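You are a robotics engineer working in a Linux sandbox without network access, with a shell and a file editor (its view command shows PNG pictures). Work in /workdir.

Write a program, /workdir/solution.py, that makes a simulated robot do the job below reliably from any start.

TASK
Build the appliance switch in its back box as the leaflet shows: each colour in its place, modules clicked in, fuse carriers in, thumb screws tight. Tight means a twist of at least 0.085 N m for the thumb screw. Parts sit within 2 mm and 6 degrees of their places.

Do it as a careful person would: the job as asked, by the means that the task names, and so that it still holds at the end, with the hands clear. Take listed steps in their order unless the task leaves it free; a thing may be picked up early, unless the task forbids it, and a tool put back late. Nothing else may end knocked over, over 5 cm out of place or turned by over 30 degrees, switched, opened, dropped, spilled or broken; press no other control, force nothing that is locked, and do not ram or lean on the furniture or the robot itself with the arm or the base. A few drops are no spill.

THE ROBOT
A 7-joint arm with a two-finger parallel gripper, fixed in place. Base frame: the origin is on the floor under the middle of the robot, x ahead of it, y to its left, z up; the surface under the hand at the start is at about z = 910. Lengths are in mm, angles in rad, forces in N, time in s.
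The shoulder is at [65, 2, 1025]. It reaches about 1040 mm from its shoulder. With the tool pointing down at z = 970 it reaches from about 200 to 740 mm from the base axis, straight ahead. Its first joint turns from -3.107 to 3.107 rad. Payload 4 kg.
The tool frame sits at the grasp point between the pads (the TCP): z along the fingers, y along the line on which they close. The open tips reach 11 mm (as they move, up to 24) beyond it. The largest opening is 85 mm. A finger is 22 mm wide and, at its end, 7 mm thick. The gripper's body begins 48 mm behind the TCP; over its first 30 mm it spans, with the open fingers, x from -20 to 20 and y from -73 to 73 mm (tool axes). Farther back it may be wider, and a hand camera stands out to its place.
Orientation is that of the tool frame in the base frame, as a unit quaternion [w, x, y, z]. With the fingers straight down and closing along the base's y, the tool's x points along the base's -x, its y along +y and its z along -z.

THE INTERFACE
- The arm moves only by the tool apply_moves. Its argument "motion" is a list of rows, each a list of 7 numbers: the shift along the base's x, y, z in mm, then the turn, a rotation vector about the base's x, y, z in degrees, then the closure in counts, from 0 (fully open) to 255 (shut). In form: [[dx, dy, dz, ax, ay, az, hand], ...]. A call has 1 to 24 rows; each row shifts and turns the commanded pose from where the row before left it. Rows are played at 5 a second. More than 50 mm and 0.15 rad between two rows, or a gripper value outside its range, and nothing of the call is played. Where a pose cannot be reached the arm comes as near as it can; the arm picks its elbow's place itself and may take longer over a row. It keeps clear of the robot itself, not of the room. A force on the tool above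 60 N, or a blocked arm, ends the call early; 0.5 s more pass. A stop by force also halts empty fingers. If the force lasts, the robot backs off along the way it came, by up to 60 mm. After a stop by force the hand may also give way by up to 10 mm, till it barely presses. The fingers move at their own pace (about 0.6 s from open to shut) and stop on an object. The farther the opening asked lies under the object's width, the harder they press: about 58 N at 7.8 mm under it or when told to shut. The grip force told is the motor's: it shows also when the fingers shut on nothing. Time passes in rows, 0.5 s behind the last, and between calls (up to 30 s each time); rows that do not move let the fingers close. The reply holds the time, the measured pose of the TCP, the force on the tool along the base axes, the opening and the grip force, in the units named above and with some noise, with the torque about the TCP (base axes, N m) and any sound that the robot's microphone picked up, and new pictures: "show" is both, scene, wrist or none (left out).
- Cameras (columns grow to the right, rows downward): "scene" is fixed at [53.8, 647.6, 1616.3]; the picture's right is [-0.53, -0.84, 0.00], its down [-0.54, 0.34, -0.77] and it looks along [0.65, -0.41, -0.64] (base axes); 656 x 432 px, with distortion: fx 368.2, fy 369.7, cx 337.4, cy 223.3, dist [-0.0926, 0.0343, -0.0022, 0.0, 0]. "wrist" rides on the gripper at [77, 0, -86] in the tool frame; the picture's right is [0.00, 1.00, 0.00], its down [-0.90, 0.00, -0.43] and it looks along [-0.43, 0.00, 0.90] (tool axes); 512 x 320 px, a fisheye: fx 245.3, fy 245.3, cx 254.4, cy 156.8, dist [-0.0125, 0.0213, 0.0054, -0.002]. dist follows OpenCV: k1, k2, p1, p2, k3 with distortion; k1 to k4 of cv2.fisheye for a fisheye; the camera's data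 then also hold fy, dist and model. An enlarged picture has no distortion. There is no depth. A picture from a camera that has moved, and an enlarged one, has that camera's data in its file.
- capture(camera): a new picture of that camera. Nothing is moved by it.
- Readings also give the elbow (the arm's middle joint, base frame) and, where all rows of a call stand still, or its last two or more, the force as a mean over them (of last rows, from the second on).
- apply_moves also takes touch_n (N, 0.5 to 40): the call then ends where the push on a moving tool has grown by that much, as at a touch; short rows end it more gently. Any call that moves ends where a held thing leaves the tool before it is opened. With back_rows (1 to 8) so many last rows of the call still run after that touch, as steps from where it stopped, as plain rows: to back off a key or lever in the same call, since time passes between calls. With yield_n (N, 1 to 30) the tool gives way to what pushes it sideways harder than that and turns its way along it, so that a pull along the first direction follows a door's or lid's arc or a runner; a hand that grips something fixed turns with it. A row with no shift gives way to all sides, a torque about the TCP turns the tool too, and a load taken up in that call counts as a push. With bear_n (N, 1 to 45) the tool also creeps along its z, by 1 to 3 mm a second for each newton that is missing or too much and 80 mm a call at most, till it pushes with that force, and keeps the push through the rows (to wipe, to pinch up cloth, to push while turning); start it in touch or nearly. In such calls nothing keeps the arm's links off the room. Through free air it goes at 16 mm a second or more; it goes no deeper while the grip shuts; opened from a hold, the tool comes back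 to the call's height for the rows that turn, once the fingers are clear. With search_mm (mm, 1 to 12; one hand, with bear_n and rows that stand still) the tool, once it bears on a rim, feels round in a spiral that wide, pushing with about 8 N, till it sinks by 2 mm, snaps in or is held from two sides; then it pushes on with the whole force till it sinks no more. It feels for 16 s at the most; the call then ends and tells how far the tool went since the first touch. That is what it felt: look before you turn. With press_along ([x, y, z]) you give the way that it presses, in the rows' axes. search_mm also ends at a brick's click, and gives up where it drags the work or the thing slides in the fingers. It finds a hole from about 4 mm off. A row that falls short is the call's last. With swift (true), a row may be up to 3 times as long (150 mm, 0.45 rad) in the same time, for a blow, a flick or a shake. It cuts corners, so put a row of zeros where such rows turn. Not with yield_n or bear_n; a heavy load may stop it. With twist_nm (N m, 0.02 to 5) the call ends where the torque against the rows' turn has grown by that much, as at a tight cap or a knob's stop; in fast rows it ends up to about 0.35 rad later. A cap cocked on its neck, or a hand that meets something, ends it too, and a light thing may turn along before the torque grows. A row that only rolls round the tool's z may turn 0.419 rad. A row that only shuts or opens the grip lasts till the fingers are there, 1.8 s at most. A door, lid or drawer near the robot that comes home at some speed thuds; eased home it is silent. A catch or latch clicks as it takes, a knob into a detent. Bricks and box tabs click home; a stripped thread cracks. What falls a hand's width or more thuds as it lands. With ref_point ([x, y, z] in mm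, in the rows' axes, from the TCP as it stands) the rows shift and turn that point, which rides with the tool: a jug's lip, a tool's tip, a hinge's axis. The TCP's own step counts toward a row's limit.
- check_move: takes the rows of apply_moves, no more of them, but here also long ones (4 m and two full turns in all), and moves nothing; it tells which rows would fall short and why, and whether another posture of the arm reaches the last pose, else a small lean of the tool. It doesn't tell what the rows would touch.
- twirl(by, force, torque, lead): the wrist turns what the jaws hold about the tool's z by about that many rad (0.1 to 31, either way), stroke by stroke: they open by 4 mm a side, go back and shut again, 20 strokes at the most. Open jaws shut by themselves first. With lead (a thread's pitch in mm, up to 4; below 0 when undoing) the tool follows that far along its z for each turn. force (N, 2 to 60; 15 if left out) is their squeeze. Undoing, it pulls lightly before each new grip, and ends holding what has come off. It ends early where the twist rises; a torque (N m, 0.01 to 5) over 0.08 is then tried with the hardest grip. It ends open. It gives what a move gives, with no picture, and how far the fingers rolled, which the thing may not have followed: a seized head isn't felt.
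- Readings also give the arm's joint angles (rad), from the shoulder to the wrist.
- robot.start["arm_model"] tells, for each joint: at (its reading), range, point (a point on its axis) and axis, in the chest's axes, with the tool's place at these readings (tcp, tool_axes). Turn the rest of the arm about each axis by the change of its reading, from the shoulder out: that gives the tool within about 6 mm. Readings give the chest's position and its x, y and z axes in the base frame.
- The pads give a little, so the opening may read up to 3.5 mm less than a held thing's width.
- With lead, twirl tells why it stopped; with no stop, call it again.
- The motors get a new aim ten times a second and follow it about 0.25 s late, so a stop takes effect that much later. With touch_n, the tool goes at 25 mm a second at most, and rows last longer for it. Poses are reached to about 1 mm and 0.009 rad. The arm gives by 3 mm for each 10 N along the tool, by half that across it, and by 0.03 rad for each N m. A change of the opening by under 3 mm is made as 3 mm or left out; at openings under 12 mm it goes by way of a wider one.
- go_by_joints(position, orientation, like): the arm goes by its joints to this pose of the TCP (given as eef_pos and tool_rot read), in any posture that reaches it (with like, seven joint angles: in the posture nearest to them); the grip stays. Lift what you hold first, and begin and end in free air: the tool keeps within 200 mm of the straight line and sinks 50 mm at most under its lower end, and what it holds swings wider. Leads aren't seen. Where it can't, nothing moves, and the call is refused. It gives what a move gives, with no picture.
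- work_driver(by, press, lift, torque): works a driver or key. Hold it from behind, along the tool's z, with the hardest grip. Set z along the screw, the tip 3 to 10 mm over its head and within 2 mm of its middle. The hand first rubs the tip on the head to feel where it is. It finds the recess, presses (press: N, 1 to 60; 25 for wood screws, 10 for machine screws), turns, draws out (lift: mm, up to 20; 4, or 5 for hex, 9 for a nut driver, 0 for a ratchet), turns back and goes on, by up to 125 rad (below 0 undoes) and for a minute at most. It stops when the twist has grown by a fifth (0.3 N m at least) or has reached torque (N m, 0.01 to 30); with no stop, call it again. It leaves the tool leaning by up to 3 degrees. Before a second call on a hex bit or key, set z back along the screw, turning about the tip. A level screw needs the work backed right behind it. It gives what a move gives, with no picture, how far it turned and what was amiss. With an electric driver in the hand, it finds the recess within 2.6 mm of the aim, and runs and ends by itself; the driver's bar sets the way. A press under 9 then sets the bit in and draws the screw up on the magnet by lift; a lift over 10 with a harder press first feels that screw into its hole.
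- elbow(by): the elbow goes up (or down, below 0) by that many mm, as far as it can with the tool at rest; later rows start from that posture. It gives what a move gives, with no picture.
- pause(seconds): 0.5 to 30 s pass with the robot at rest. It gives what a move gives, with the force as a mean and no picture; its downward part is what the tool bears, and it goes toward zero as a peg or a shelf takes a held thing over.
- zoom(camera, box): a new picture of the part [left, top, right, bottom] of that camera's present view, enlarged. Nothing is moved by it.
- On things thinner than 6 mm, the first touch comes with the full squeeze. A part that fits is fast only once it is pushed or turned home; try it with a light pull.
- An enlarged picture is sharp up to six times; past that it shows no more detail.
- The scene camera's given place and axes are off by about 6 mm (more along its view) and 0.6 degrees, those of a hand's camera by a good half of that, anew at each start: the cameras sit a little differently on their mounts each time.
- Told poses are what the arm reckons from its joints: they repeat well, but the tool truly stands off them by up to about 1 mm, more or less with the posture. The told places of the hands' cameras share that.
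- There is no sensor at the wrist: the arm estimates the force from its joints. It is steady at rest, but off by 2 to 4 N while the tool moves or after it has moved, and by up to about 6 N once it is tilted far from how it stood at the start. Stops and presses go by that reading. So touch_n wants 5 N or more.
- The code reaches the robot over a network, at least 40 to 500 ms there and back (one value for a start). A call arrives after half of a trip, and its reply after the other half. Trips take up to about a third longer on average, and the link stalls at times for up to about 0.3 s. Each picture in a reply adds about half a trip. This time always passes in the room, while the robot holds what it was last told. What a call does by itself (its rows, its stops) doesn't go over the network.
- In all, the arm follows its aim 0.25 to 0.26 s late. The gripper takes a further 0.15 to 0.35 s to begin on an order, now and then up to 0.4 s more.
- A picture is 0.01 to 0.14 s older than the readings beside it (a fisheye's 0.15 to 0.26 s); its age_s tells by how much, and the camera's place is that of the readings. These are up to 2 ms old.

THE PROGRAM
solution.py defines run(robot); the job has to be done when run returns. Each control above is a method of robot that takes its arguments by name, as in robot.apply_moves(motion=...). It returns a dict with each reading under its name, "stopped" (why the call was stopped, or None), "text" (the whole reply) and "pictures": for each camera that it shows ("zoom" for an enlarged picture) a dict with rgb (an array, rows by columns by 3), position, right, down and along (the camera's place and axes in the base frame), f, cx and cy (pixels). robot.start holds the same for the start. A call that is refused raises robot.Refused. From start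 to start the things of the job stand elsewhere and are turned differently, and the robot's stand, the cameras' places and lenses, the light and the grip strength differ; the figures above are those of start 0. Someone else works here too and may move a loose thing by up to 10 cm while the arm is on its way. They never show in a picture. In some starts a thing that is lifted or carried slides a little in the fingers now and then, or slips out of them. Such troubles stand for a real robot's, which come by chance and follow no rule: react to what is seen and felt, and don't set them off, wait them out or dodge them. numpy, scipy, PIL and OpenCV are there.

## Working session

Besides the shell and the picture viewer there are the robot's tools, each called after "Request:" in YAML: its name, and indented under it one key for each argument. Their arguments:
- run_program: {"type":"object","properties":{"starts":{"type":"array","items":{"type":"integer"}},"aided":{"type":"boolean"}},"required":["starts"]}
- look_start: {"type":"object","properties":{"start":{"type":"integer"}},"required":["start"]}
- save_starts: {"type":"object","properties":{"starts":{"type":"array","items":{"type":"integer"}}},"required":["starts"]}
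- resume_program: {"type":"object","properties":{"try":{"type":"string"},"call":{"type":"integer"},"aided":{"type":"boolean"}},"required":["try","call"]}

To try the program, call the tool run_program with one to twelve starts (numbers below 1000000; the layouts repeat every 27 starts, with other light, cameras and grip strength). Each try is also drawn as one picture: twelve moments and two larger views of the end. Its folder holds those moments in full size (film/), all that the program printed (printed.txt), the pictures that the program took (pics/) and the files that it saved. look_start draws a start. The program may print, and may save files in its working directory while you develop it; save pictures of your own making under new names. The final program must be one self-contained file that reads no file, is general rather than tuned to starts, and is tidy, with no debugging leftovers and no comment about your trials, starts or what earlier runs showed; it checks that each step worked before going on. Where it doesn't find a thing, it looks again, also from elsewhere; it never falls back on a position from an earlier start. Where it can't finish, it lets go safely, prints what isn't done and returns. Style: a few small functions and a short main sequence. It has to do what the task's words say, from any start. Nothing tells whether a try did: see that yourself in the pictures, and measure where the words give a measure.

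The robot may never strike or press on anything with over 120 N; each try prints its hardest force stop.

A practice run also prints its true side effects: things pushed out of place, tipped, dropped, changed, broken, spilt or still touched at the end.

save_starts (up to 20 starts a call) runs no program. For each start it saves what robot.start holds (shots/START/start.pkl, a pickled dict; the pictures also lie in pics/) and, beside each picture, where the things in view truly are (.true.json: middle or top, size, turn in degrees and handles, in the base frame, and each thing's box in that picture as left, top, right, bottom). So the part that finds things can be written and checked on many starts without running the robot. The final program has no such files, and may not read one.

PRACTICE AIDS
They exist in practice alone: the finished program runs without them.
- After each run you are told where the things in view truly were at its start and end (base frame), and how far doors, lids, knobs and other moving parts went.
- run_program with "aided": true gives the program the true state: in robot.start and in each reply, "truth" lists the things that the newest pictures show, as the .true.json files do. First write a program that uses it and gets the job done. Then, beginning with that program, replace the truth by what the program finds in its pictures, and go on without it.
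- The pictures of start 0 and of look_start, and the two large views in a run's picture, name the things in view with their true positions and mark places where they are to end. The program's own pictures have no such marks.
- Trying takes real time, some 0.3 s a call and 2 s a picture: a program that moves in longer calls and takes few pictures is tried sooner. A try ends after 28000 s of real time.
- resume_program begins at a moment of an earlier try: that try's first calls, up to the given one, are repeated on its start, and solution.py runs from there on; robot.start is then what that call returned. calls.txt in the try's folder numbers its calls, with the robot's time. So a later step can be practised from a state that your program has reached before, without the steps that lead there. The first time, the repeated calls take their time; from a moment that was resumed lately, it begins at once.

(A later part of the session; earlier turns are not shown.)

Request:
run_program:
  starts: [54,55,56,57,58,59,60,61,62,63,64,65]
  aided: true

```text
start 54: the program ran to its end; ended at 2292 s after 816 calls; force stops 0; side effects: none; picture: runs/022_start54/film.png
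truly, at the start (base frame, mm): grid frame middle [455.0, -44.0, 914.0], turned 7.0 degrees; grid frame middle [606.0, 0.0, 914.0], turned -119.0 degrees; fuse carrier middle [507.0, 324.0, 922.0], turned -101.0 degrees; fuse carrier middle [562.0, 427.0, 922.0], turned -71.0 degrees; fuse carrier middle [498.0, 414.0, 922.0], turned 50.0 degrees; fuse carrier middle [604.0, 470.0, 922.0], turned 12.0 degrees; face plate middle [443.0, -185.0, 936.0], turned -90.0 degrees; red switch module middle [395.0, 443.0, 923.0], turned -43.0 degrees; fuse module middle [360.0, 71.0, 923.0], turned -37.0 degrees; blue switch module middle [596.0, 355.0, 923.0], turned 116.0 degrees; fuse module middle [564.0, 233.0, 923.0], turned -36.0 degrees; green switch module middle [464.0, 480.0, 923.0], turned 85.0 degrees; fuse module middle [588.0, 121.0, 923.0], turned -173.0 degrees; yellow switch module middle [407.0, 345.0, 923.0], turned -31.0 degrees; fuse module middle [442.0, 240.0, 923.0], turned 148.0 degrees; thumb screw middle [490.0, -75.0, 917.0], turned -83.0 degrees
truly, at the end (base frame, mm): fuse carrier middle [510.0, 114.0, 974.0], turned -91.0 degrees; fuse carrier middle [509.0, 58.0, 974.0], turned -90.0 degrees; fuse carrier middle [498.0, 414.0, 922.0], turned 50.0 degrees; fuse carrier middle [478.0, 113.0, 974.0], turned -88.0 degrees; face plate middle [478.0, 100.0, 964.0], turned -90.0 degrees; red switch module middle [510.0, 142.0, 958.0], turned -90.0 degrees; fuse module middle [510.0, 58.0, 956.0], turned -90.0 degrees; blue switch module middle [510.0, 86.0, 958.0], turned -90.0 degrees; fuse module middle [448.0, 58.0, 956.0], turned -90.0 degrees; green switch module middle [448.0, 142.0, 958.0], turned -90.0 degrees; fuse module middle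 [510.0, 114.0, 956.0], turned -90.0 degrees; yellow switch module middle [448.0, 86.0, 958.0], turned -90.0 degrees; fuse module middle [448.0, 114.0, 956.0], turned -90.0 degrees; thumb screw middle [478.0, 160.0, 970.0], turned 77.0 degrees; thumb screw middle [478.0, 39.0, 970.0], turned -28.0 degrees; leaflet middle [788.0, 59.0, 1043.0], turned -90.0 degrees
Stopped, as the fuse carrier lay where it could not be gripped. Not fitted: fuse carrier, fuse carrier

start 55: the program ran to its end; ended at 2082 s after 929 calls; force stops 0; side effects: grid screw on the floor; picture: runs/022_start55/film.png
truly, at the start (base frame, mm): grid frame middle [547.0, -57.0, 914.0], turned 24.0 degrees; grid frame middle [701.0, -36.0, 914.0], turned 176.0 degrees; fuse carrier middle [716.0, 416.0, 922.0], turned 138.0 degrees; fuse carrier middle [690.0, 30.0, 922.0], turned -150.0 degrees; fuse carrier middle [479.0, 241.0, 922.0], turned -145.0 degrees; fuse carrier middle [757.0, 244.0, 922.0], turned -50.0 degrees; face plate middle [543.0, -185.0, 936.0], turned -90.0 degrees; red switch module middle [686.0, 208.0, 923.0], turned 85.0 degrees; fuse module middle [591.0, 215.0, 923.0], turned -97.0 degrees; blue switch module middle [589.0, 382.0, 923.0], turned -78.0 degrees; fuse module middle [695.0, 136.0, 923.0], turned 149.0 degrees; green switch module middle [622.0, 286.0, 923.0], turned 176.0 degrees; fuse module middle [728.0, 358.0, 923.0], turned 52.0 degrees; yellow switch module middle [497.0, 491.0, 923.0], turned 91.0 degrees; fuse module middle [627.0, 458.0, 923.0], turned 93.0 degrees; thumb screw middle [699.0, -257.0, 917.0], turned -141.0 degrees
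truly, at the end (base frame, mm): fuse carrier middle [716.0, 416.0, 922.0], turned 138.0 degrees; fuse carrier middle [690.0, 30.0, 922.0], turned -150.0 degrees; fuse carrier middle [479.0, 241.0, 922.0], turned -145.0 degrees; fuse carrier middle [757.0, 244.0, 922.0], turned -50.0 degrees; face plate middle [579.0, 99.0, 964.0], turned -90.0 degrees; red switch module middle [610.0, 142.0, 958.0], turned -90.0 degrees; fuse module middle [610.0, 58.0, 956.0], turned -90.0 degrees; blue switch module middle [610.0, 86.0, 958.0], turned -91.0 degrees; fuse module middle [610.0, 114.0, 956.0], turned -90.0 degrees; green switch module middle [548.0, 142.0, 958.0], turned -90.0 degrees; fuse module middle [548.0, 114.0, 956.0], turned -90.0 degrees; yellow switch module middle [548.0, 86.0, 958.0], turned -91.0 degrees; fuse module middle [548.0, 58.0, 956.0], turned -90.0 degrees; thumb screw middle [578.0, 160.0, 970.0], turned -54.0 degrees; top right new kitchen units drawer middle [675.0, -4.0, 778.0], slid to 0.0 (shut 0.0, open 475.0)
truly, parts that move: top right new kitchen units drawer slides from 0 (shut) to 475 (open) mm: 0 at the start, 0 to 0 on the way, 0 at the end
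Stopped, as no thumb screw was found. Not fitted: thumb screw, fuse carrier, fuse carrier, fuse carrier, fuse carrier

start 56: the program ran to its end; ended at 2689 s after 1253 calls; force stops 0; side effects: grid carrier on the floor; picture: runs/022_start56/film.png
truly, at the start (base frame, mm): grid frame middle [500.0, 11.0, 914.0], turned 4.0 degrees; grid frame middle [673.0, -40.0, 914.0], turned 16.0 degrees; fuse carrier middle [412.0, 157.0, 922.0], turned 146.0 degrees; fuse carrier middle [407.0, 357.0, 922.0], turned -146.0 degrees; fuse carrier middle [448.0, 462.0, 922.0], turned 90.0 degrees; fuse carrier middle [640.0, 128.0, 922.0], turned -110.0 degrees; face plate middle [493.0, -135.0, 936.0], turned -90.0 degrees; red switch module middle [603.0, 509.0, 923.0], turned -80.0 degrees; fuse module middle [669.0, 336.0, 923.0], turned 106.0 degrees; blue switch module middle [425.0, 258.0, 923.0], turned 44.0 degrees; fuse module middle [645.0, 242.0, 923.0], turned -121.0 degrees; green switch module middle [511.0, 491.0, 923.0], turned 60.0 degrees; fuse module middle [518.0, 415.0, 923.0], turned -75.0 degrees; yellow switch module middle [521.0, 323.0, 923.0], turned -152.0 degrees; fuse module middle [596.0, 325.0, 923.0], turned 15.0 degrees; thumb screw middle [397.0, -105.0, 917.0], turned 95.0 degrees
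truly, at the end (base frame, mm): fuse carrier middle [560.0, 163.0, 974.0], turned 90.0 degrees; fuse carrier middle [214.0, 706.0, 6.0], turned -20.0 degrees; fuse carrier middle [498.0, 164.0, 974.0], turned 90.0 degrees; fuse carrier middle [561.0, 108.0, 974.0], turned 90.0 degrees; face plate middle [529.0, 150.0, 964.0], turned -90.0 degrees; red switch module middle [560.0, 192.0, 958.0], turned -90.0 degrees; fuse module middle [498.0, 164.0, 956.0], turned -90.0 degrees; blue switch module middle [560.0, 136.0, 958.0], turned -90.0 degrees; fuse module middle [560.0, 164.0, 956.0], turned -90.0 degrees; green switch module middle [498.0, 192.0, 958.0], turned -90.0 degrees; fuse module middle [498.0, 108.0, 956.0], turned -90.0 degrees; yellow switch module middle [498.0, 136.0, 958.0], turned -90.0 degrees; fuse module middle [560.0, 108.0, 956.0], turned -90.0 degrees; thumb screw middle [528.0, 210.0, 970.0], turned 95.0 degrees; thumb screw middle [528.0, 89.0, 970.0], turned 22.0 degrees; top right new kitchen units drawer middle [625.0, 46.0, 778.0], slid to 0.0 (shut 0.0, open 475.0)
truly, parts that move: top right new kitchen units drawer slides from 0 (shut) to 475 (open) mm: 0 at the start, 0 to 0 on the way, 0 at the end
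Stopped, as no fuse carrier was found. Not fitted: fuse carrier

start 57: the program ran to its end; ended at 2530 s after 856 calls; force stops 0; side effects: none; picture: runs/022_start57/film.png
truly, at the start (base frame, mm): grid frame middle [381.0, -683.0, 914.0], turned -80.0 degrees; grid frame middle [240.0, -394.0, 914.0], turned -22.0 degrees; fuse carrier middle [403.0, -420.0, 922.0], turned -23.0 degrees; fuse carrier middle [603.0, -272.0, 922.0], turned -7.0 degrees; fuse carrier middle [470.0, -131.0, 922.0], turned -22.0 degrees; fuse carrier middle [521.0, -115.0, 922.0], turned -137.0 degrees; face plate middle [147.0, -479.0, 936.0], turned -135.0 degrees; red switch module middle [539.0, -317.0, 923.0], turned -160.0 degrees; fuse module middle [605.0, -99.0, 923.0], turned -127.0 degrees; blue switch module middle [477.0, -446.0, 923.0], turned 69.0 degrees; fuse module middle [654.0, -152.0, 923.0], turned 136.0 degrees; green switch module middle [498.0, -32.0, 923.0], turned -34.0 degrees; fuse module middle [759.0, -170.0, 923.0], turned -103.0 degrees; yellow switch module middle [407.0, -162.0, 923.0], turned 178.0 degrees; fuse module middle [583.0, 10.0, 923.0], turned 63.0 degrees; thumb screw middle [333.0, -450.0, 917.0], turned 103.0 degrees
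truly, at the end (base frame, mm): fuse carrier middle [406.0, -316.0, 974.0], turned 45.0 degrees; fuse carrier middle [603.0, -272.0, 922.0], turned -7.0 degrees; fuse carrier middle [365.0, -355.0, 974.0], turned -135.0 degrees; fuse carrier middle [380.0, -294.0, 974.0], turned 44.0 degrees; face plate middle [373.0, -304.0, 964.0], turned -135.0 degrees; red switch module middle [426.0, -295.0, 958.0], turned -135.0 degrees; fuse module middle [366.0, -355.0, 956.0], turned -135.0 degrees; blue switch module middle [386.0, -335.0, 958.0], turned -135.0 degrees; fuse module middle [406.0, -316.0, 956.0], turned -135.0 degrees; green switch module middle [381.0, -251.0, 958.0], turned -135.0 degrees; fuse module middle [323.0, -311.0, 956.0], turned 45.0 degrees; yellow switch module middle [342.0, -291.0, 958.0], turned -135.0 degrees; fuse module middle [362.0, -271.0, 956.0], turned -135.0 degrees; thumb screw middle [416.0, -260.0, 970.0], turned -101.0 degrees; thumb screw middle [331.0, -345.0, 970.0], turned 55.0 degrees; leaflet middle [640.0, -528.0, 1043.0], turned -134.0 degrees
Stopped, as the fuse carrier lay where it could not be gripped. Not fitted: fuse carrier, fuse carrier

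start 58: the program ran to its end; ended at 1865 s after 759 calls; force stops 0; side effects: none; picture: runs/022_start58/film.png
truly, at the start (base frame, mm): grid frame middle [464.0, 19.0, 914.0], turned 8.0 degrees; grid frame middle [623.0, 15.0, 914.0], turned 12.0 degrees; fuse carrier middle [557.0, 444.0, 922.0], turned -43.0 degrees; fuse carrier middle [679.0, 317.0, 922.0], turned 159.0 degrees; fuse carrier middle [615.0, 423.0, 922.0], turned -136.0 degrees; fuse carrier middle [769.0, 480.0, 922.0], turned -10.0 degrees; face plate middle [493.0, -135.0, 936.0], turned -90.0 degrees; red switch module middle [420.0, 387.0, 923.0], turned 156.0 degrees; fuse module middle [643.0, 160.0, 923.0], turned -132.0 degrees; blue switch module middle [567.0, 501.0, 923.0], turned 63.0 degrees; fuse module middle [657.0, 235.0, 923.0], turned 75.0 degrees; green switch module middle [606.0, 303.0, 923.0], turned -128.0 degrees; fuse module middle [414.0, 316.0, 923.0], turned 58.0 degrees; yellow switch module middle [513.0, 315.0, 923.0], turned 21.0 degrees; fuse module middle [673.0, 389.0, 923.0], turned 62.0 degrees; thumb screw middle [673.0, -72.0, 917.0], turned 66.0 degrees
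truly, at the end (base frame, mm): fuse carrier middle [557.0, 444.0, 922.0], turned -43.0 degrees; fuse carrier middle [679.0, 317.0, 922.0], turned 159.0 degrees; fuse carrier middle [615.0, 423.0, 922.0], turned -136.0 degrees; fuse carrier middle [769.0, 480.0, 922.0], turned -10.0 degrees; face plate middle [528.0, 150.0, 964.0], turned -90.0 degrees; red switch module middle [560.0, 192.0, 958.0], turned -90.0 degrees; fuse module middle [560.0, 164.0, 956.0], turned -90.0 degrees; blue switch module middle [560.0, 136.0, 958.0], turned -90.0 degrees; fuse module middle [560.0, 108.0, 956.0], turned -90.0 degrees; green switch module middle [498.0, 192.0, 958.0], turned -90.0 degrees; fuse module middle [498.0, 164.0, 956.0], turned -90.0 degrees; yellow switch module middle [498.0, 136.0, 958.0], turned -90.0 degrees; fuse module middle [498.0, 108.0, 956.0], turned -90.0 degrees; thumb screw middle [528.0, 210.0, 970.0], turned 152.0 degrees; thumb screw middle [540.0, 157.0, 976.0], turned 117.0 degrees; top right new kitchen units drawer middle [625.0, 46.0, 778.0], slid to 0.0 (shut 0.0, open 475.0)
truly, parts that move: top right new kitchen units drawer slides from 0 (shut) to 475 (open) mm: 0 at the start, 0 to 0 on the way, 0 at the end
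Stopped, as no thumb screw was found. Not fitted: thumb screw, fuse carrier, fuse carrier, fuse carrier, fuse carrier

start 59: the program ran to its end; ended at 1285 s after 553 calls; force stops 0; side effects: none; picture: runs/022_start59/film.png
truly, at the start (base frame, mm): grid frame middle [629.0, -133.0, 914.0], turned -10.0 degrees; grid frame middle [802.0, -222.0, 914.0], turned 173.0 degrees; fuse carrier middle [748.0, 139.0, 922.0], turned -45.0 degrees; fuse carrier middle [470.0, 301.0, 922.0], turned 106.0 degrees; fuse carrier middle [483.0, 342.0, 922.0], turned 51.0 degrees; fuse carrier middle [550.0, 133.0, 922.0], turned -25.0 degrees; face plate middle [543.0, -285.0, 936.0], turned -90.0 degrees; red switch module middle [456.0, -123.0, 923.0], turned 8.0 degrees; fuse module middle [716.0, -26.0, 923.0], turned 43.0 degrees; blue switch module middle [657.0, 131.0, 923.0], turned 12.0 degrees; fuse module middle [565.0, 349.0, 923.0], turned -122.0 degrees; green switch module middle [727.0, 291.0, 923.0], turned 88.0 degrees; fuse module middle [818.0, 320.0, 923.0], turned 138.0 degrees; yellow switch module middle [634.0, 328.0, 923.0], turned -27.0 degrees; fuse module middle [638.0, 210.0, 923.0], turned 112.0 degrees; thumb screw middle [732.0, -90.0, 917.0], turned 21.0 degrees
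truly, at the end (base frame, mm): grid frame middle [609.0, 0.0, 956.0], turned -90.0 degrees; grid frame middle [548.0, 0.0, 956.0], turned 90.0 degrees; fuse carrier middle [748.0, 139.0, 922.0], turned -45.0 degrees; fuse carrier middle [470.0, 301.0, 922.0], turned 106.0 degrees; fuse carrier middle [483.0, 342.0, 922.0], turned 51.0 degrees; fuse carrier middle [520.0, 143.0, 922.0], turned 110.0 degrees; face plate middle [543.0, -285.0, 936.0], turned -90.0 degrees; red switch module middle [609.0, 42.0, 958.0], turned -90.0 degrees; fuse module middle [610.0, 14.0, 956.0], turned -90.0 degrees; blue switch module middle [610.0, -14.0, 958.0], turned -90.0 degrees; fuse module middle [548.0, 14.0, 956.0], turned -90.0 degrees; green switch module middle [547.0, 42.0, 958.0], turned -90.0 degrees; fuse module middle [548.0, -42.0, 956.0], turned -90.0 degrees; yellow switch module middle [548.0, -14.0, 958.0], turned -90.0 degrees; fuse module middle [610.0, -42.0, 956.0], turned 90.0 degrees; thumb screw middle [732.0, -90.0, 917.0], turned 21.0 degrees
Stopped, as test over. Not fitted: face plate, thumb screw, thumb screw, fuse carrier, fuse carrier, fuse carrier, fuse carrier

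start 60: the program ran to its end; ended at 2799 s after 1165 calls; force stops 0; side effects: none; picture: runs/022_start60/film.png
truly, at the start (base frame, mm): grid frame middle [516.0, -240.0, 914.0], turned 29.0 degrees; grid frame middle [729.0, -161.0, 914.0], turned -104.0 degrees; fuse carrier middle [461.0, -123.0, 922.0], turned -5.0 degrees; fuse carrier middle [523.0, 69.0, 922.0], turned 151.0 degrees; fuse carrier middle [519.0, 120.0, 922.0], turned 11.0 degrees; fuse carrier middle [784.0, 222.0, 922.0], turned -19.0 degrees; face plate middle [543.0, -335.0, 936.0], turned -90.0 degrees; red switch module middle [662.0, 298.0, 923.0], turned 93.0 degrees; fuse module middle [456.0, -26.0, 923.0], turned -59.0 degrees; blue switch module middle [664.0, 199.0, 923.0], turned -19.0 degrees; fuse module middle [644.0, 122.0, 923.0], turned 48.0 degrees; green switch module middle [555.0, 301.0, 923.0], turned -18.0 degrees; fuse module middle [728.0, -44.0, 923.0], turned 62.0 degrees; yellow switch module middle [731.0, 63.0, 923.0], turned -102.0 degrees; fuse module middle [552.0, 197.0, 923.0], turned -90.0 degrees; thumb screw middle [720.0, -293.0, 917.0], turned -35.0 degrees
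truly, at the end (base frame, mm): fuse carrier middle [609.0, -92.0, 974.0], turned 89.0 degrees; fuse carrier middle [548.0, -92.0, 974.0], turned 89.0 degrees; fuse carrier middle [547.0, -36.0, 974.0], turned 90.0 degrees; fuse carrier middle [610.0, -36.0, 974.0], turned -90.0 degrees; face plate middle [578.0, -51.0, 964.0], turned -90.0 degrees; red switch module middle [609.0, -8.0, 958.0], turned -90.0 degrees; fuse module middle [609.0, -92.0, 956.0], turned -91.0 degrees; blue switch module middle [609.0, -64.0, 958.0], turned -91.0 degrees; fuse module middle [547.0, -36.0, 956.0], turned -89.0 degrees; green switch module middle [548.0, -8.0, 958.0], turned -90.0 degrees; fuse module middle [610.0, -36.0, 956.0], turned -90.0 degrees; yellow switch module middle [548.0, -64.0, 958.0], turned -91.0 degrees; fuse module middle [547.0, -92.0, 956.0], turned -91.0 degrees; thumb screw middle [578.0, -111.0, 970.0], turned 16.0 degrees; thumb screw middle [578.0, 10.0, 970.0], turned -97.0 degrees; leaflet middle [914.0, -78.0, 1043.0], turned -92.0 degrees

start 61: the program ran to its end; ended at 2352 s after 891 calls; force stops 0; side effects: none; picture: runs/022_start61/film.png
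truly, at the start (base frame, mm): grid frame middle [439.0, 76.0, 914.0], turned 12.0 degrees; grid frame middle [612.0, -38.0, 914.0], turned 87.0 degrees; fuse carrier middle [385.0, 406.0, 922.0], turned 152.0 degrees; fuse carrier middle [409.0, 549.0, 922.0], turned -59.0 degrees; fuse carrier middle [274.0, 287.0, 922.0], turned 45.0 degrees; fuse carrier middle [465.0, 446.0, 922.0], turned -50.0 degrees; face plate middle [343.0, -35.0, 936.0], turned -90.0 degrees; red switch module middle [286.0, 611.0, 923.0], turned -9.0 degrees; fuse module middle [523.0, 175.0, 923.0], turned 83.0 degrees; blue switch module middle [320.0, 380.0, 923.0], turned -109.0 degrees; fuse module middle [404.0, 610.0, 923.0], turned -155.0 degrees; green switch module middle [325.0, 489.0, 923.0], turned -116.0 degrees; fuse module middle [528.0, 466.0, 923.0], turned -43.0 degrees; yellow switch module middle [508.0, 251.0, 923.0], turned 130.0 degrees; fuse module middle [536.0, 539.0, 923.0], turned 115.0 degrees; thumb screw middle [630.0, 50.0, 917.0], turned -84.0 degrees
truly, at the end (base frame, mm): grid frame middle [410.0, 250.0, 956.0], turned -90.0 degrees; grid frame middle [348.0, 250.0, 956.0], turned -90.0 degrees; fuse carrier middle [385.0, 406.0, 922.0], turned 152.0 degrees; fuse carrier middle [409.0, 549.0, 922.0], turned -59.0 degrees; fuse carrier middle [274.0, 287.0, 922.0], turned 45.0 degrees; fuse carrier middle [465.0, 446.0, 922.0], turned -50.0 degrees; face plate middle [343.0, -35.0, 936.0], turned -90.0 degrees; red switch module middle [410.0, 292.0, 958.0], turned -90.0 degrees; fuse module middle [410.0, 264.0, 956.0], turned -90.0 degrees; blue switch module middle [410.0, 236.0, 958.0], turned -90.0 degrees; fuse module middle [556.0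, -30.0, 928.0], turned 0.0 degrees; green switch module middle [348.0, 292.0, 958.0], turned -90.0 degrees; fuse module middle [410.0, 208.0, 956.0], turned -90.0 degrees; yellow switch module middle [348.0, 236.0, 958.0], turned -90.0 degrees; fuse module middle [489.0, 118.0, 928.0], turned 7.0 degrees; thumb screw middle [630.0, 50.0, 917.0], turned -84.0 degrees
Stopped, as the fuse module is not where it was. Not fitted: fuse module, fuse module, fuse module, face plate, thumb screw, thumb screw, fuse carrier, fuse carrier, fuse carrier, fuse carrier

start 62: the program ran to its end; ended at 2524 s after 910 calls; force stops 0; side effects: none; picture: runs/022_start62/film.png
truly, at the start (base frame, mm): grid frame middle [541.0, -165.0, 914.0], turned -22.0 degrees; grid frame middle [713.0, -136.0, 914.0], turned -8.0 degrees; fuse carrier middle [753.0, -55.0, 922.0], turned 9.0 degrees; fuse carrier middle [506.0, 308.0, 922.0], turned -2.0 degrees; fuse carrier middle [682.0, 191.0, 922.0], turned -72.0 degrees; fuse carrier middle [605.0, 154.0, 922.0], turned 101.0 degrees; face plate middle [543.0, -285.0, 936.0], turned -90.0 degrees; red switch module middle [740.0, 30.0, 923.0], turned 106.0 degrees; fuse module middle [770.0, 283.0, 923.0], turned 163.0 degrees; blue switch module middle [562.0, 216.0, 923.0], turned 48.0 degrees; fuse module middle [622.0, 316.0, 923.0], turned 154.0 degrees; green switch module middle [637.0, 245.0, 923.0], turned 164.0 degrees; fuse module middle [479.0, 380.0, 923.0], turned -122.0 degrees; yellow switch module middle [478.0, 206.0, 923.0], turned 40.0 degrees; fuse module middle [557.0, 362.0, 923.0], turned 101.0 degrees; thumb screw middle [660.0, -132.0, 922.0], turned 74.0 degrees
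truly, at the end (base frame, mm): fuse carrier middle [610.0, -42.0, 974.0], turned 90.0 degrees; fuse carrier middle [513.0, -2.0, 974.0], turned -106.0 degrees; fuse carrier middle [547.0, 14.0, 974.0], turned 91.0 degrees; fuse carrier middle [610.0, 14.0, 974.0], turned 90.0 degrees; face plate middle [578.0, 0.0, 964.0], turned 90.0 degrees; red switch module middle [610.0, 42.0, 958.0], turned -90.0 degrees; fuse module middle [610.0, -42.0, 956.0], turned -90.0 degrees; blue switch module middle [610.0, -14.0, 958.0], turned -90.0 degrees; fuse module middle [610.0, 14.0, 956.0], turned -90.0 degrees; green switch module middle [548.0, 42.0, 958.0], turned -90.0 degrees; fuse module middle [548.0, -42.0, 956.0], turned -90.0 degrees; yellow switch module middle [548.0, -14.0, 958.0], turned -90.0 degrees; fuse module middle [547.0, 14.0, 956.0], turned -90.0 degrees; thumb screw middle [578.0, 60.0, 970.0], turned -11.0 degrees; thumb screw middle [578.0, -61.0, 970.0], turned -156.0 degrees; top right new kitchen units drawer middle [675.0, -104.0, 778.0], slid to 0.0 (shut 0.0, open 475.0)
truly, parts that move: top right new kitchen units drawer slides from 0 (shut) to 475 (open) mm: 0 at the start, 0 to 0 on the way, 0 at the end
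Stopped, as the fuse carrier lay where it could not be gripped. Not fitted: fuse carrier

start 63: the program ran to its end; ended at 1732 s after 768 calls; force stops 0; side effects: grid screw on the floor; picture: runs/022_start63/film.png
truly, at the start (base frame, mm): grid frame middle [668.0, -149.0, 914.0], turned 6.0 degrees; grid frame middle [781.0, -288.0, 914.0], turned 76.0 degrees; fuse carrier middle [605.0, 281.0, 922.0], turned 72.0 degrees; fuse carrier middle [494.0, 113.0, 922.0], turned -72.0 degrees; fuse carrier middle [615.0, 107.0, 922.0], turned -94.0 degrees; fuse carrier middle [560.0, 298.0, 922.0], turned -110.0 degrees; face plate middle [543.0, -285.0, 936.0], turned -90.0 degrees; red switch module middle [651.0, 336.0, 923.0], turned 34.0 degrees; fuse module middle [672.0, 162.0, 923.0], turned -68.0 degrees; blue switch module middle [758.0, 320.0, 923.0], turned -119.0 degrees; fuse module middle [560.0, 170.0, 923.0], turned -3.0 degrees; green switch module middle [748.0, 227.0, 923.0], turned -137.0 degrees; fuse module middle [484.0, 189.0, 923.0], turned -81.0 degrees; yellow switch module middle [753.0, 72.0, 923.0], turned 15.0 degrees; fuse module middle [491.0, 289.0, 923.0], turned -114.0 degrees; thumb screw middle [706.0, -59.0, 917.0], turned -54.0 degrees
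truly, at the end (base frame, mm): fuse carrier middle [605.0, 281.0, 922.0], turned 72.0 degrees; fuse carrier middle [494.0, 113.0, 922.0], turned -72.0 degrees; fuse carrier middle [619.0, -161.0, 922.0], turned 0.0 degrees; fuse carrier middle [560.0, 298.0, 922.0], turned -110.0 degrees; face plate middle [578.0, -1.0, 964.0], turned -90.0 degrees; red switch module middle [609.0, 42.0, 958.0], turned -90.0 degrees; fuse module middle [609.0, 14.0, 956.0], turned -90.0 degrees; blue switch module middle [609.0, -14.0, 958.0], turned -90.0 degrees; fuse module middle [610.0, -42.0, 956.0], turned -90.0 degrees; green switch module middle [547.0, 42.0, 958.0], turned -90.0 degrees; fuse module middle [548.0, 14.0, 956.0], turned -90.0 degrees; yellow switch module middle [547.0, -14.0, 958.0], turned -90.0 degrees; fuse module middle [547.0, -42.0, 956.0], turned -90.0 degrees; thumb screw middle [578.0, 60.0, 970.0], turned 127.0 degrees; thumb screw middle [295.0, -209.0, 7.0], turned -40.0 degrees; top right new kitchen units drawer middle [675.0, -104.0, 778.0], slid to 0.0 (shut 0.0, open 475.0)
truly, parts that move: top right new kitchen units drawer slides from 0 (shut) to 475 (open) mm: 0 at the start, 0 to 0 on the way, 0 at the end
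Stopped, as no thumb screw was found. Not fitted: thumb screw, fuse carrier, fuse carrier, fuse carrier, fuse carrier

start 64: the program ran to its end; ended at 1927 s after 765 calls; force stops 0; side effects: none; picture: runs/022_start64/film.png
truly, at the start (base frame, mm): grid frame middle [764.0, 341.0, 914.0], turned 140.0 degrees; grid frame middle [550.0, 283.0, 914.0], turned 36.0 degrees; fuse carrier middle [161.0, 650.0, 922.0], turned -126.0 degrees; fuse carrier middle [286.0, 580.0, 922.0], turned -91.0 degrees; fuse carrier middle [119.0, 481.0, 922.0], turned -125.0 degrees; fuse carrier middle [254.0, 469.0, 922.0], turned 67.0 degrees; face plate middle [550.0, 76.0, 936.0], turned -45.0 degrees; red switch module middle [260.0, 366.0, 923.0], turned -61.0 degrees; fuse module middle [256.0, 262.0, 923.0], turned -127.0 degrees; blue switch module middle [319.0, 189.0, 923.0], turned 170.0 degrees; fuse module middle [69.0, 535.0, 923.0], turned 10.0 degrees; green switch module middle [224.0, 518.0, 923.0], turned 147.0 degrees; fuse module middle [203.0, 614.0, 923.0], turned -170.0 degrees; yellow switch module middle [253.0, 676.0, 923.0], turned -49.0 degrees; fuse module middle [432.0, 474.0, 923.0], turned 127.0 degrees; thumb screw middle [561.0, 236.0, 917.0], turned -82.0 degrees
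truly, at the end (base frame, mm): fuse carrier middle [381.0, 252.0, 974.0], turned 135.0 degrees; fuse carrier middle [426.0, 295.0, 974.0], turned 135.0 degrees; fuse carrier middle [342.0, 291.0, 974.0], turned -45.0 degrees; fuse carrier middle [386.0, 335.0, 974.0], turned -45.0 degrees; face plate middle [374.0, 303.0, 964.0], turned -45.0 degrees; red switch module middle [366.0, 355.0, 958.0], turned -45.0 degrees; fuse module middle [386.0, 335.0, 956.0], turned -45.0 degrees; blue switch module middle [406.0, 315.0, 958.0], turned -45.0 degrees; fuse module middle [382.0, 252.0, 956.0], turned -45.0 degrees; green switch module middle [322.0, 311.0, 958.0], turned -45.0 degrees; fuse module middle [342.0, 292.0, 956.0], turned -45.0 degrees; yellow switch module middle [362.0, 272.0, 958.0], turned -45.0 degrees; fuse module middle [426.0, 296.0, 956.0], turned -45.0 degrees; thumb screw middle [416.0, 260.0, 970.0], turned 92.0 degrees; thumb screw middle [331.0, 345.0, 970.0], turned -43.0 degrees; leaflet middle [531.0, 593.0, 1043.0], turned -49.0 degrees

start 65: the program ran to its end; ended at 1352 s after 598 calls; force stops 0; side effects: none; picture: runs/022_start65/film.png
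truly, at the start (base frame, mm): grid frame middle [539.0, -139.0, 914.0], turned -4.0 degrees; grid frame middle [733.0, -161.0, 914.0], turned 3.0 degrees; fuse carrier middle [751.0, -31.0, 922.0], turned -52.0 degrees; fuse carrier middle [696.0, 176.0, 922.0], turned 108.0 degrees; fuse carrier middle [734.0, 114.0, 922.0], turned -172.0 degrees; fuse carrier middle [614.0, 122.0, 922.0], turned -125.0 degrees; face plate middle [543.0, -285.0, 936.0], turned -90.0 degrees; red switch module middle [721.0, 278.0, 923.0], turned 117.0 degrees; fuse module middle [533.0, 358.0, 923.0], turned 176.0 degrees; blue switch module middle [508.0, 180.0, 923.0], turned -150.0 degrees; fuse module middle [631.0, 182.0, 923.0], turned -13.0 degrees; green switch module middle [627.0, 292.0, 923.0], turned -6.0 degrees; fuse module middle [462.0, 61.0, 923.0], turned -162.0 degrees; yellow switch module middle [741.0, 355.0, 923.0], turned -97.0 degrees; fuse module middle [538.0, 276.0, 923.0], turned 30.0 degrees; thumb screw middle [727.0, -175.0, 919.0], turned 61.0 degrees
truly, at the end (base frame, mm): grid frame middle [610.0, 0.0, 956.0], turned -90.0 degrees; grid frame middle [546.0, 0.0, 956.0], turned 90.0 degrees; fuse carrier middle [751.0, -31.0, 922.0], turned -52.0 degrees; fuse carrier middle [696.0, 176.0, 922.0], turned 108.0 degrees; fuse carrier middle [734.0, 114.0, 922.0], turned -172.0 degrees; fuse carrier middle [614.0, 122.0, 922.0], turned -125.0 degrees; face plate middle [543.0, -285.0, 936.0], turned -90.0 degrees; red switch module middle [610.0, 42.0, 958.0], turned -90.0 degrees; fuse module middle [533.0, 358.0, 923.0], turned 176.0 degrees; blue switch module middle [610.0, -14.0, 958.0], turned -90.0 degrees; fuse module middle [631.0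, 182.0, 923.0], turned -13.0 degrees; green switch module middle [547.0, 42.0, 958.0], turned -90.0 degrees; fuse module middle [462.0, 61.0, 923.0], turned -162.0 degrees; fuse module middle [538.0, 276.0, 923.0], turned 30.0 degrees; thumb screw middle [618.0, -161.0, 915.0], turned 145.0 degrees; thumb screw middle [696.0, -88.0, 917.0], turned -61.0 degrees
Stopped, as no yellow switch was found. Not fitted: yellow switch, fuse module, fuse module, fuse module, fuse module, face plate, thumb screw, thumb screw, fuse carrier, fuse carrier, fuse carrier, fuse carrier
```

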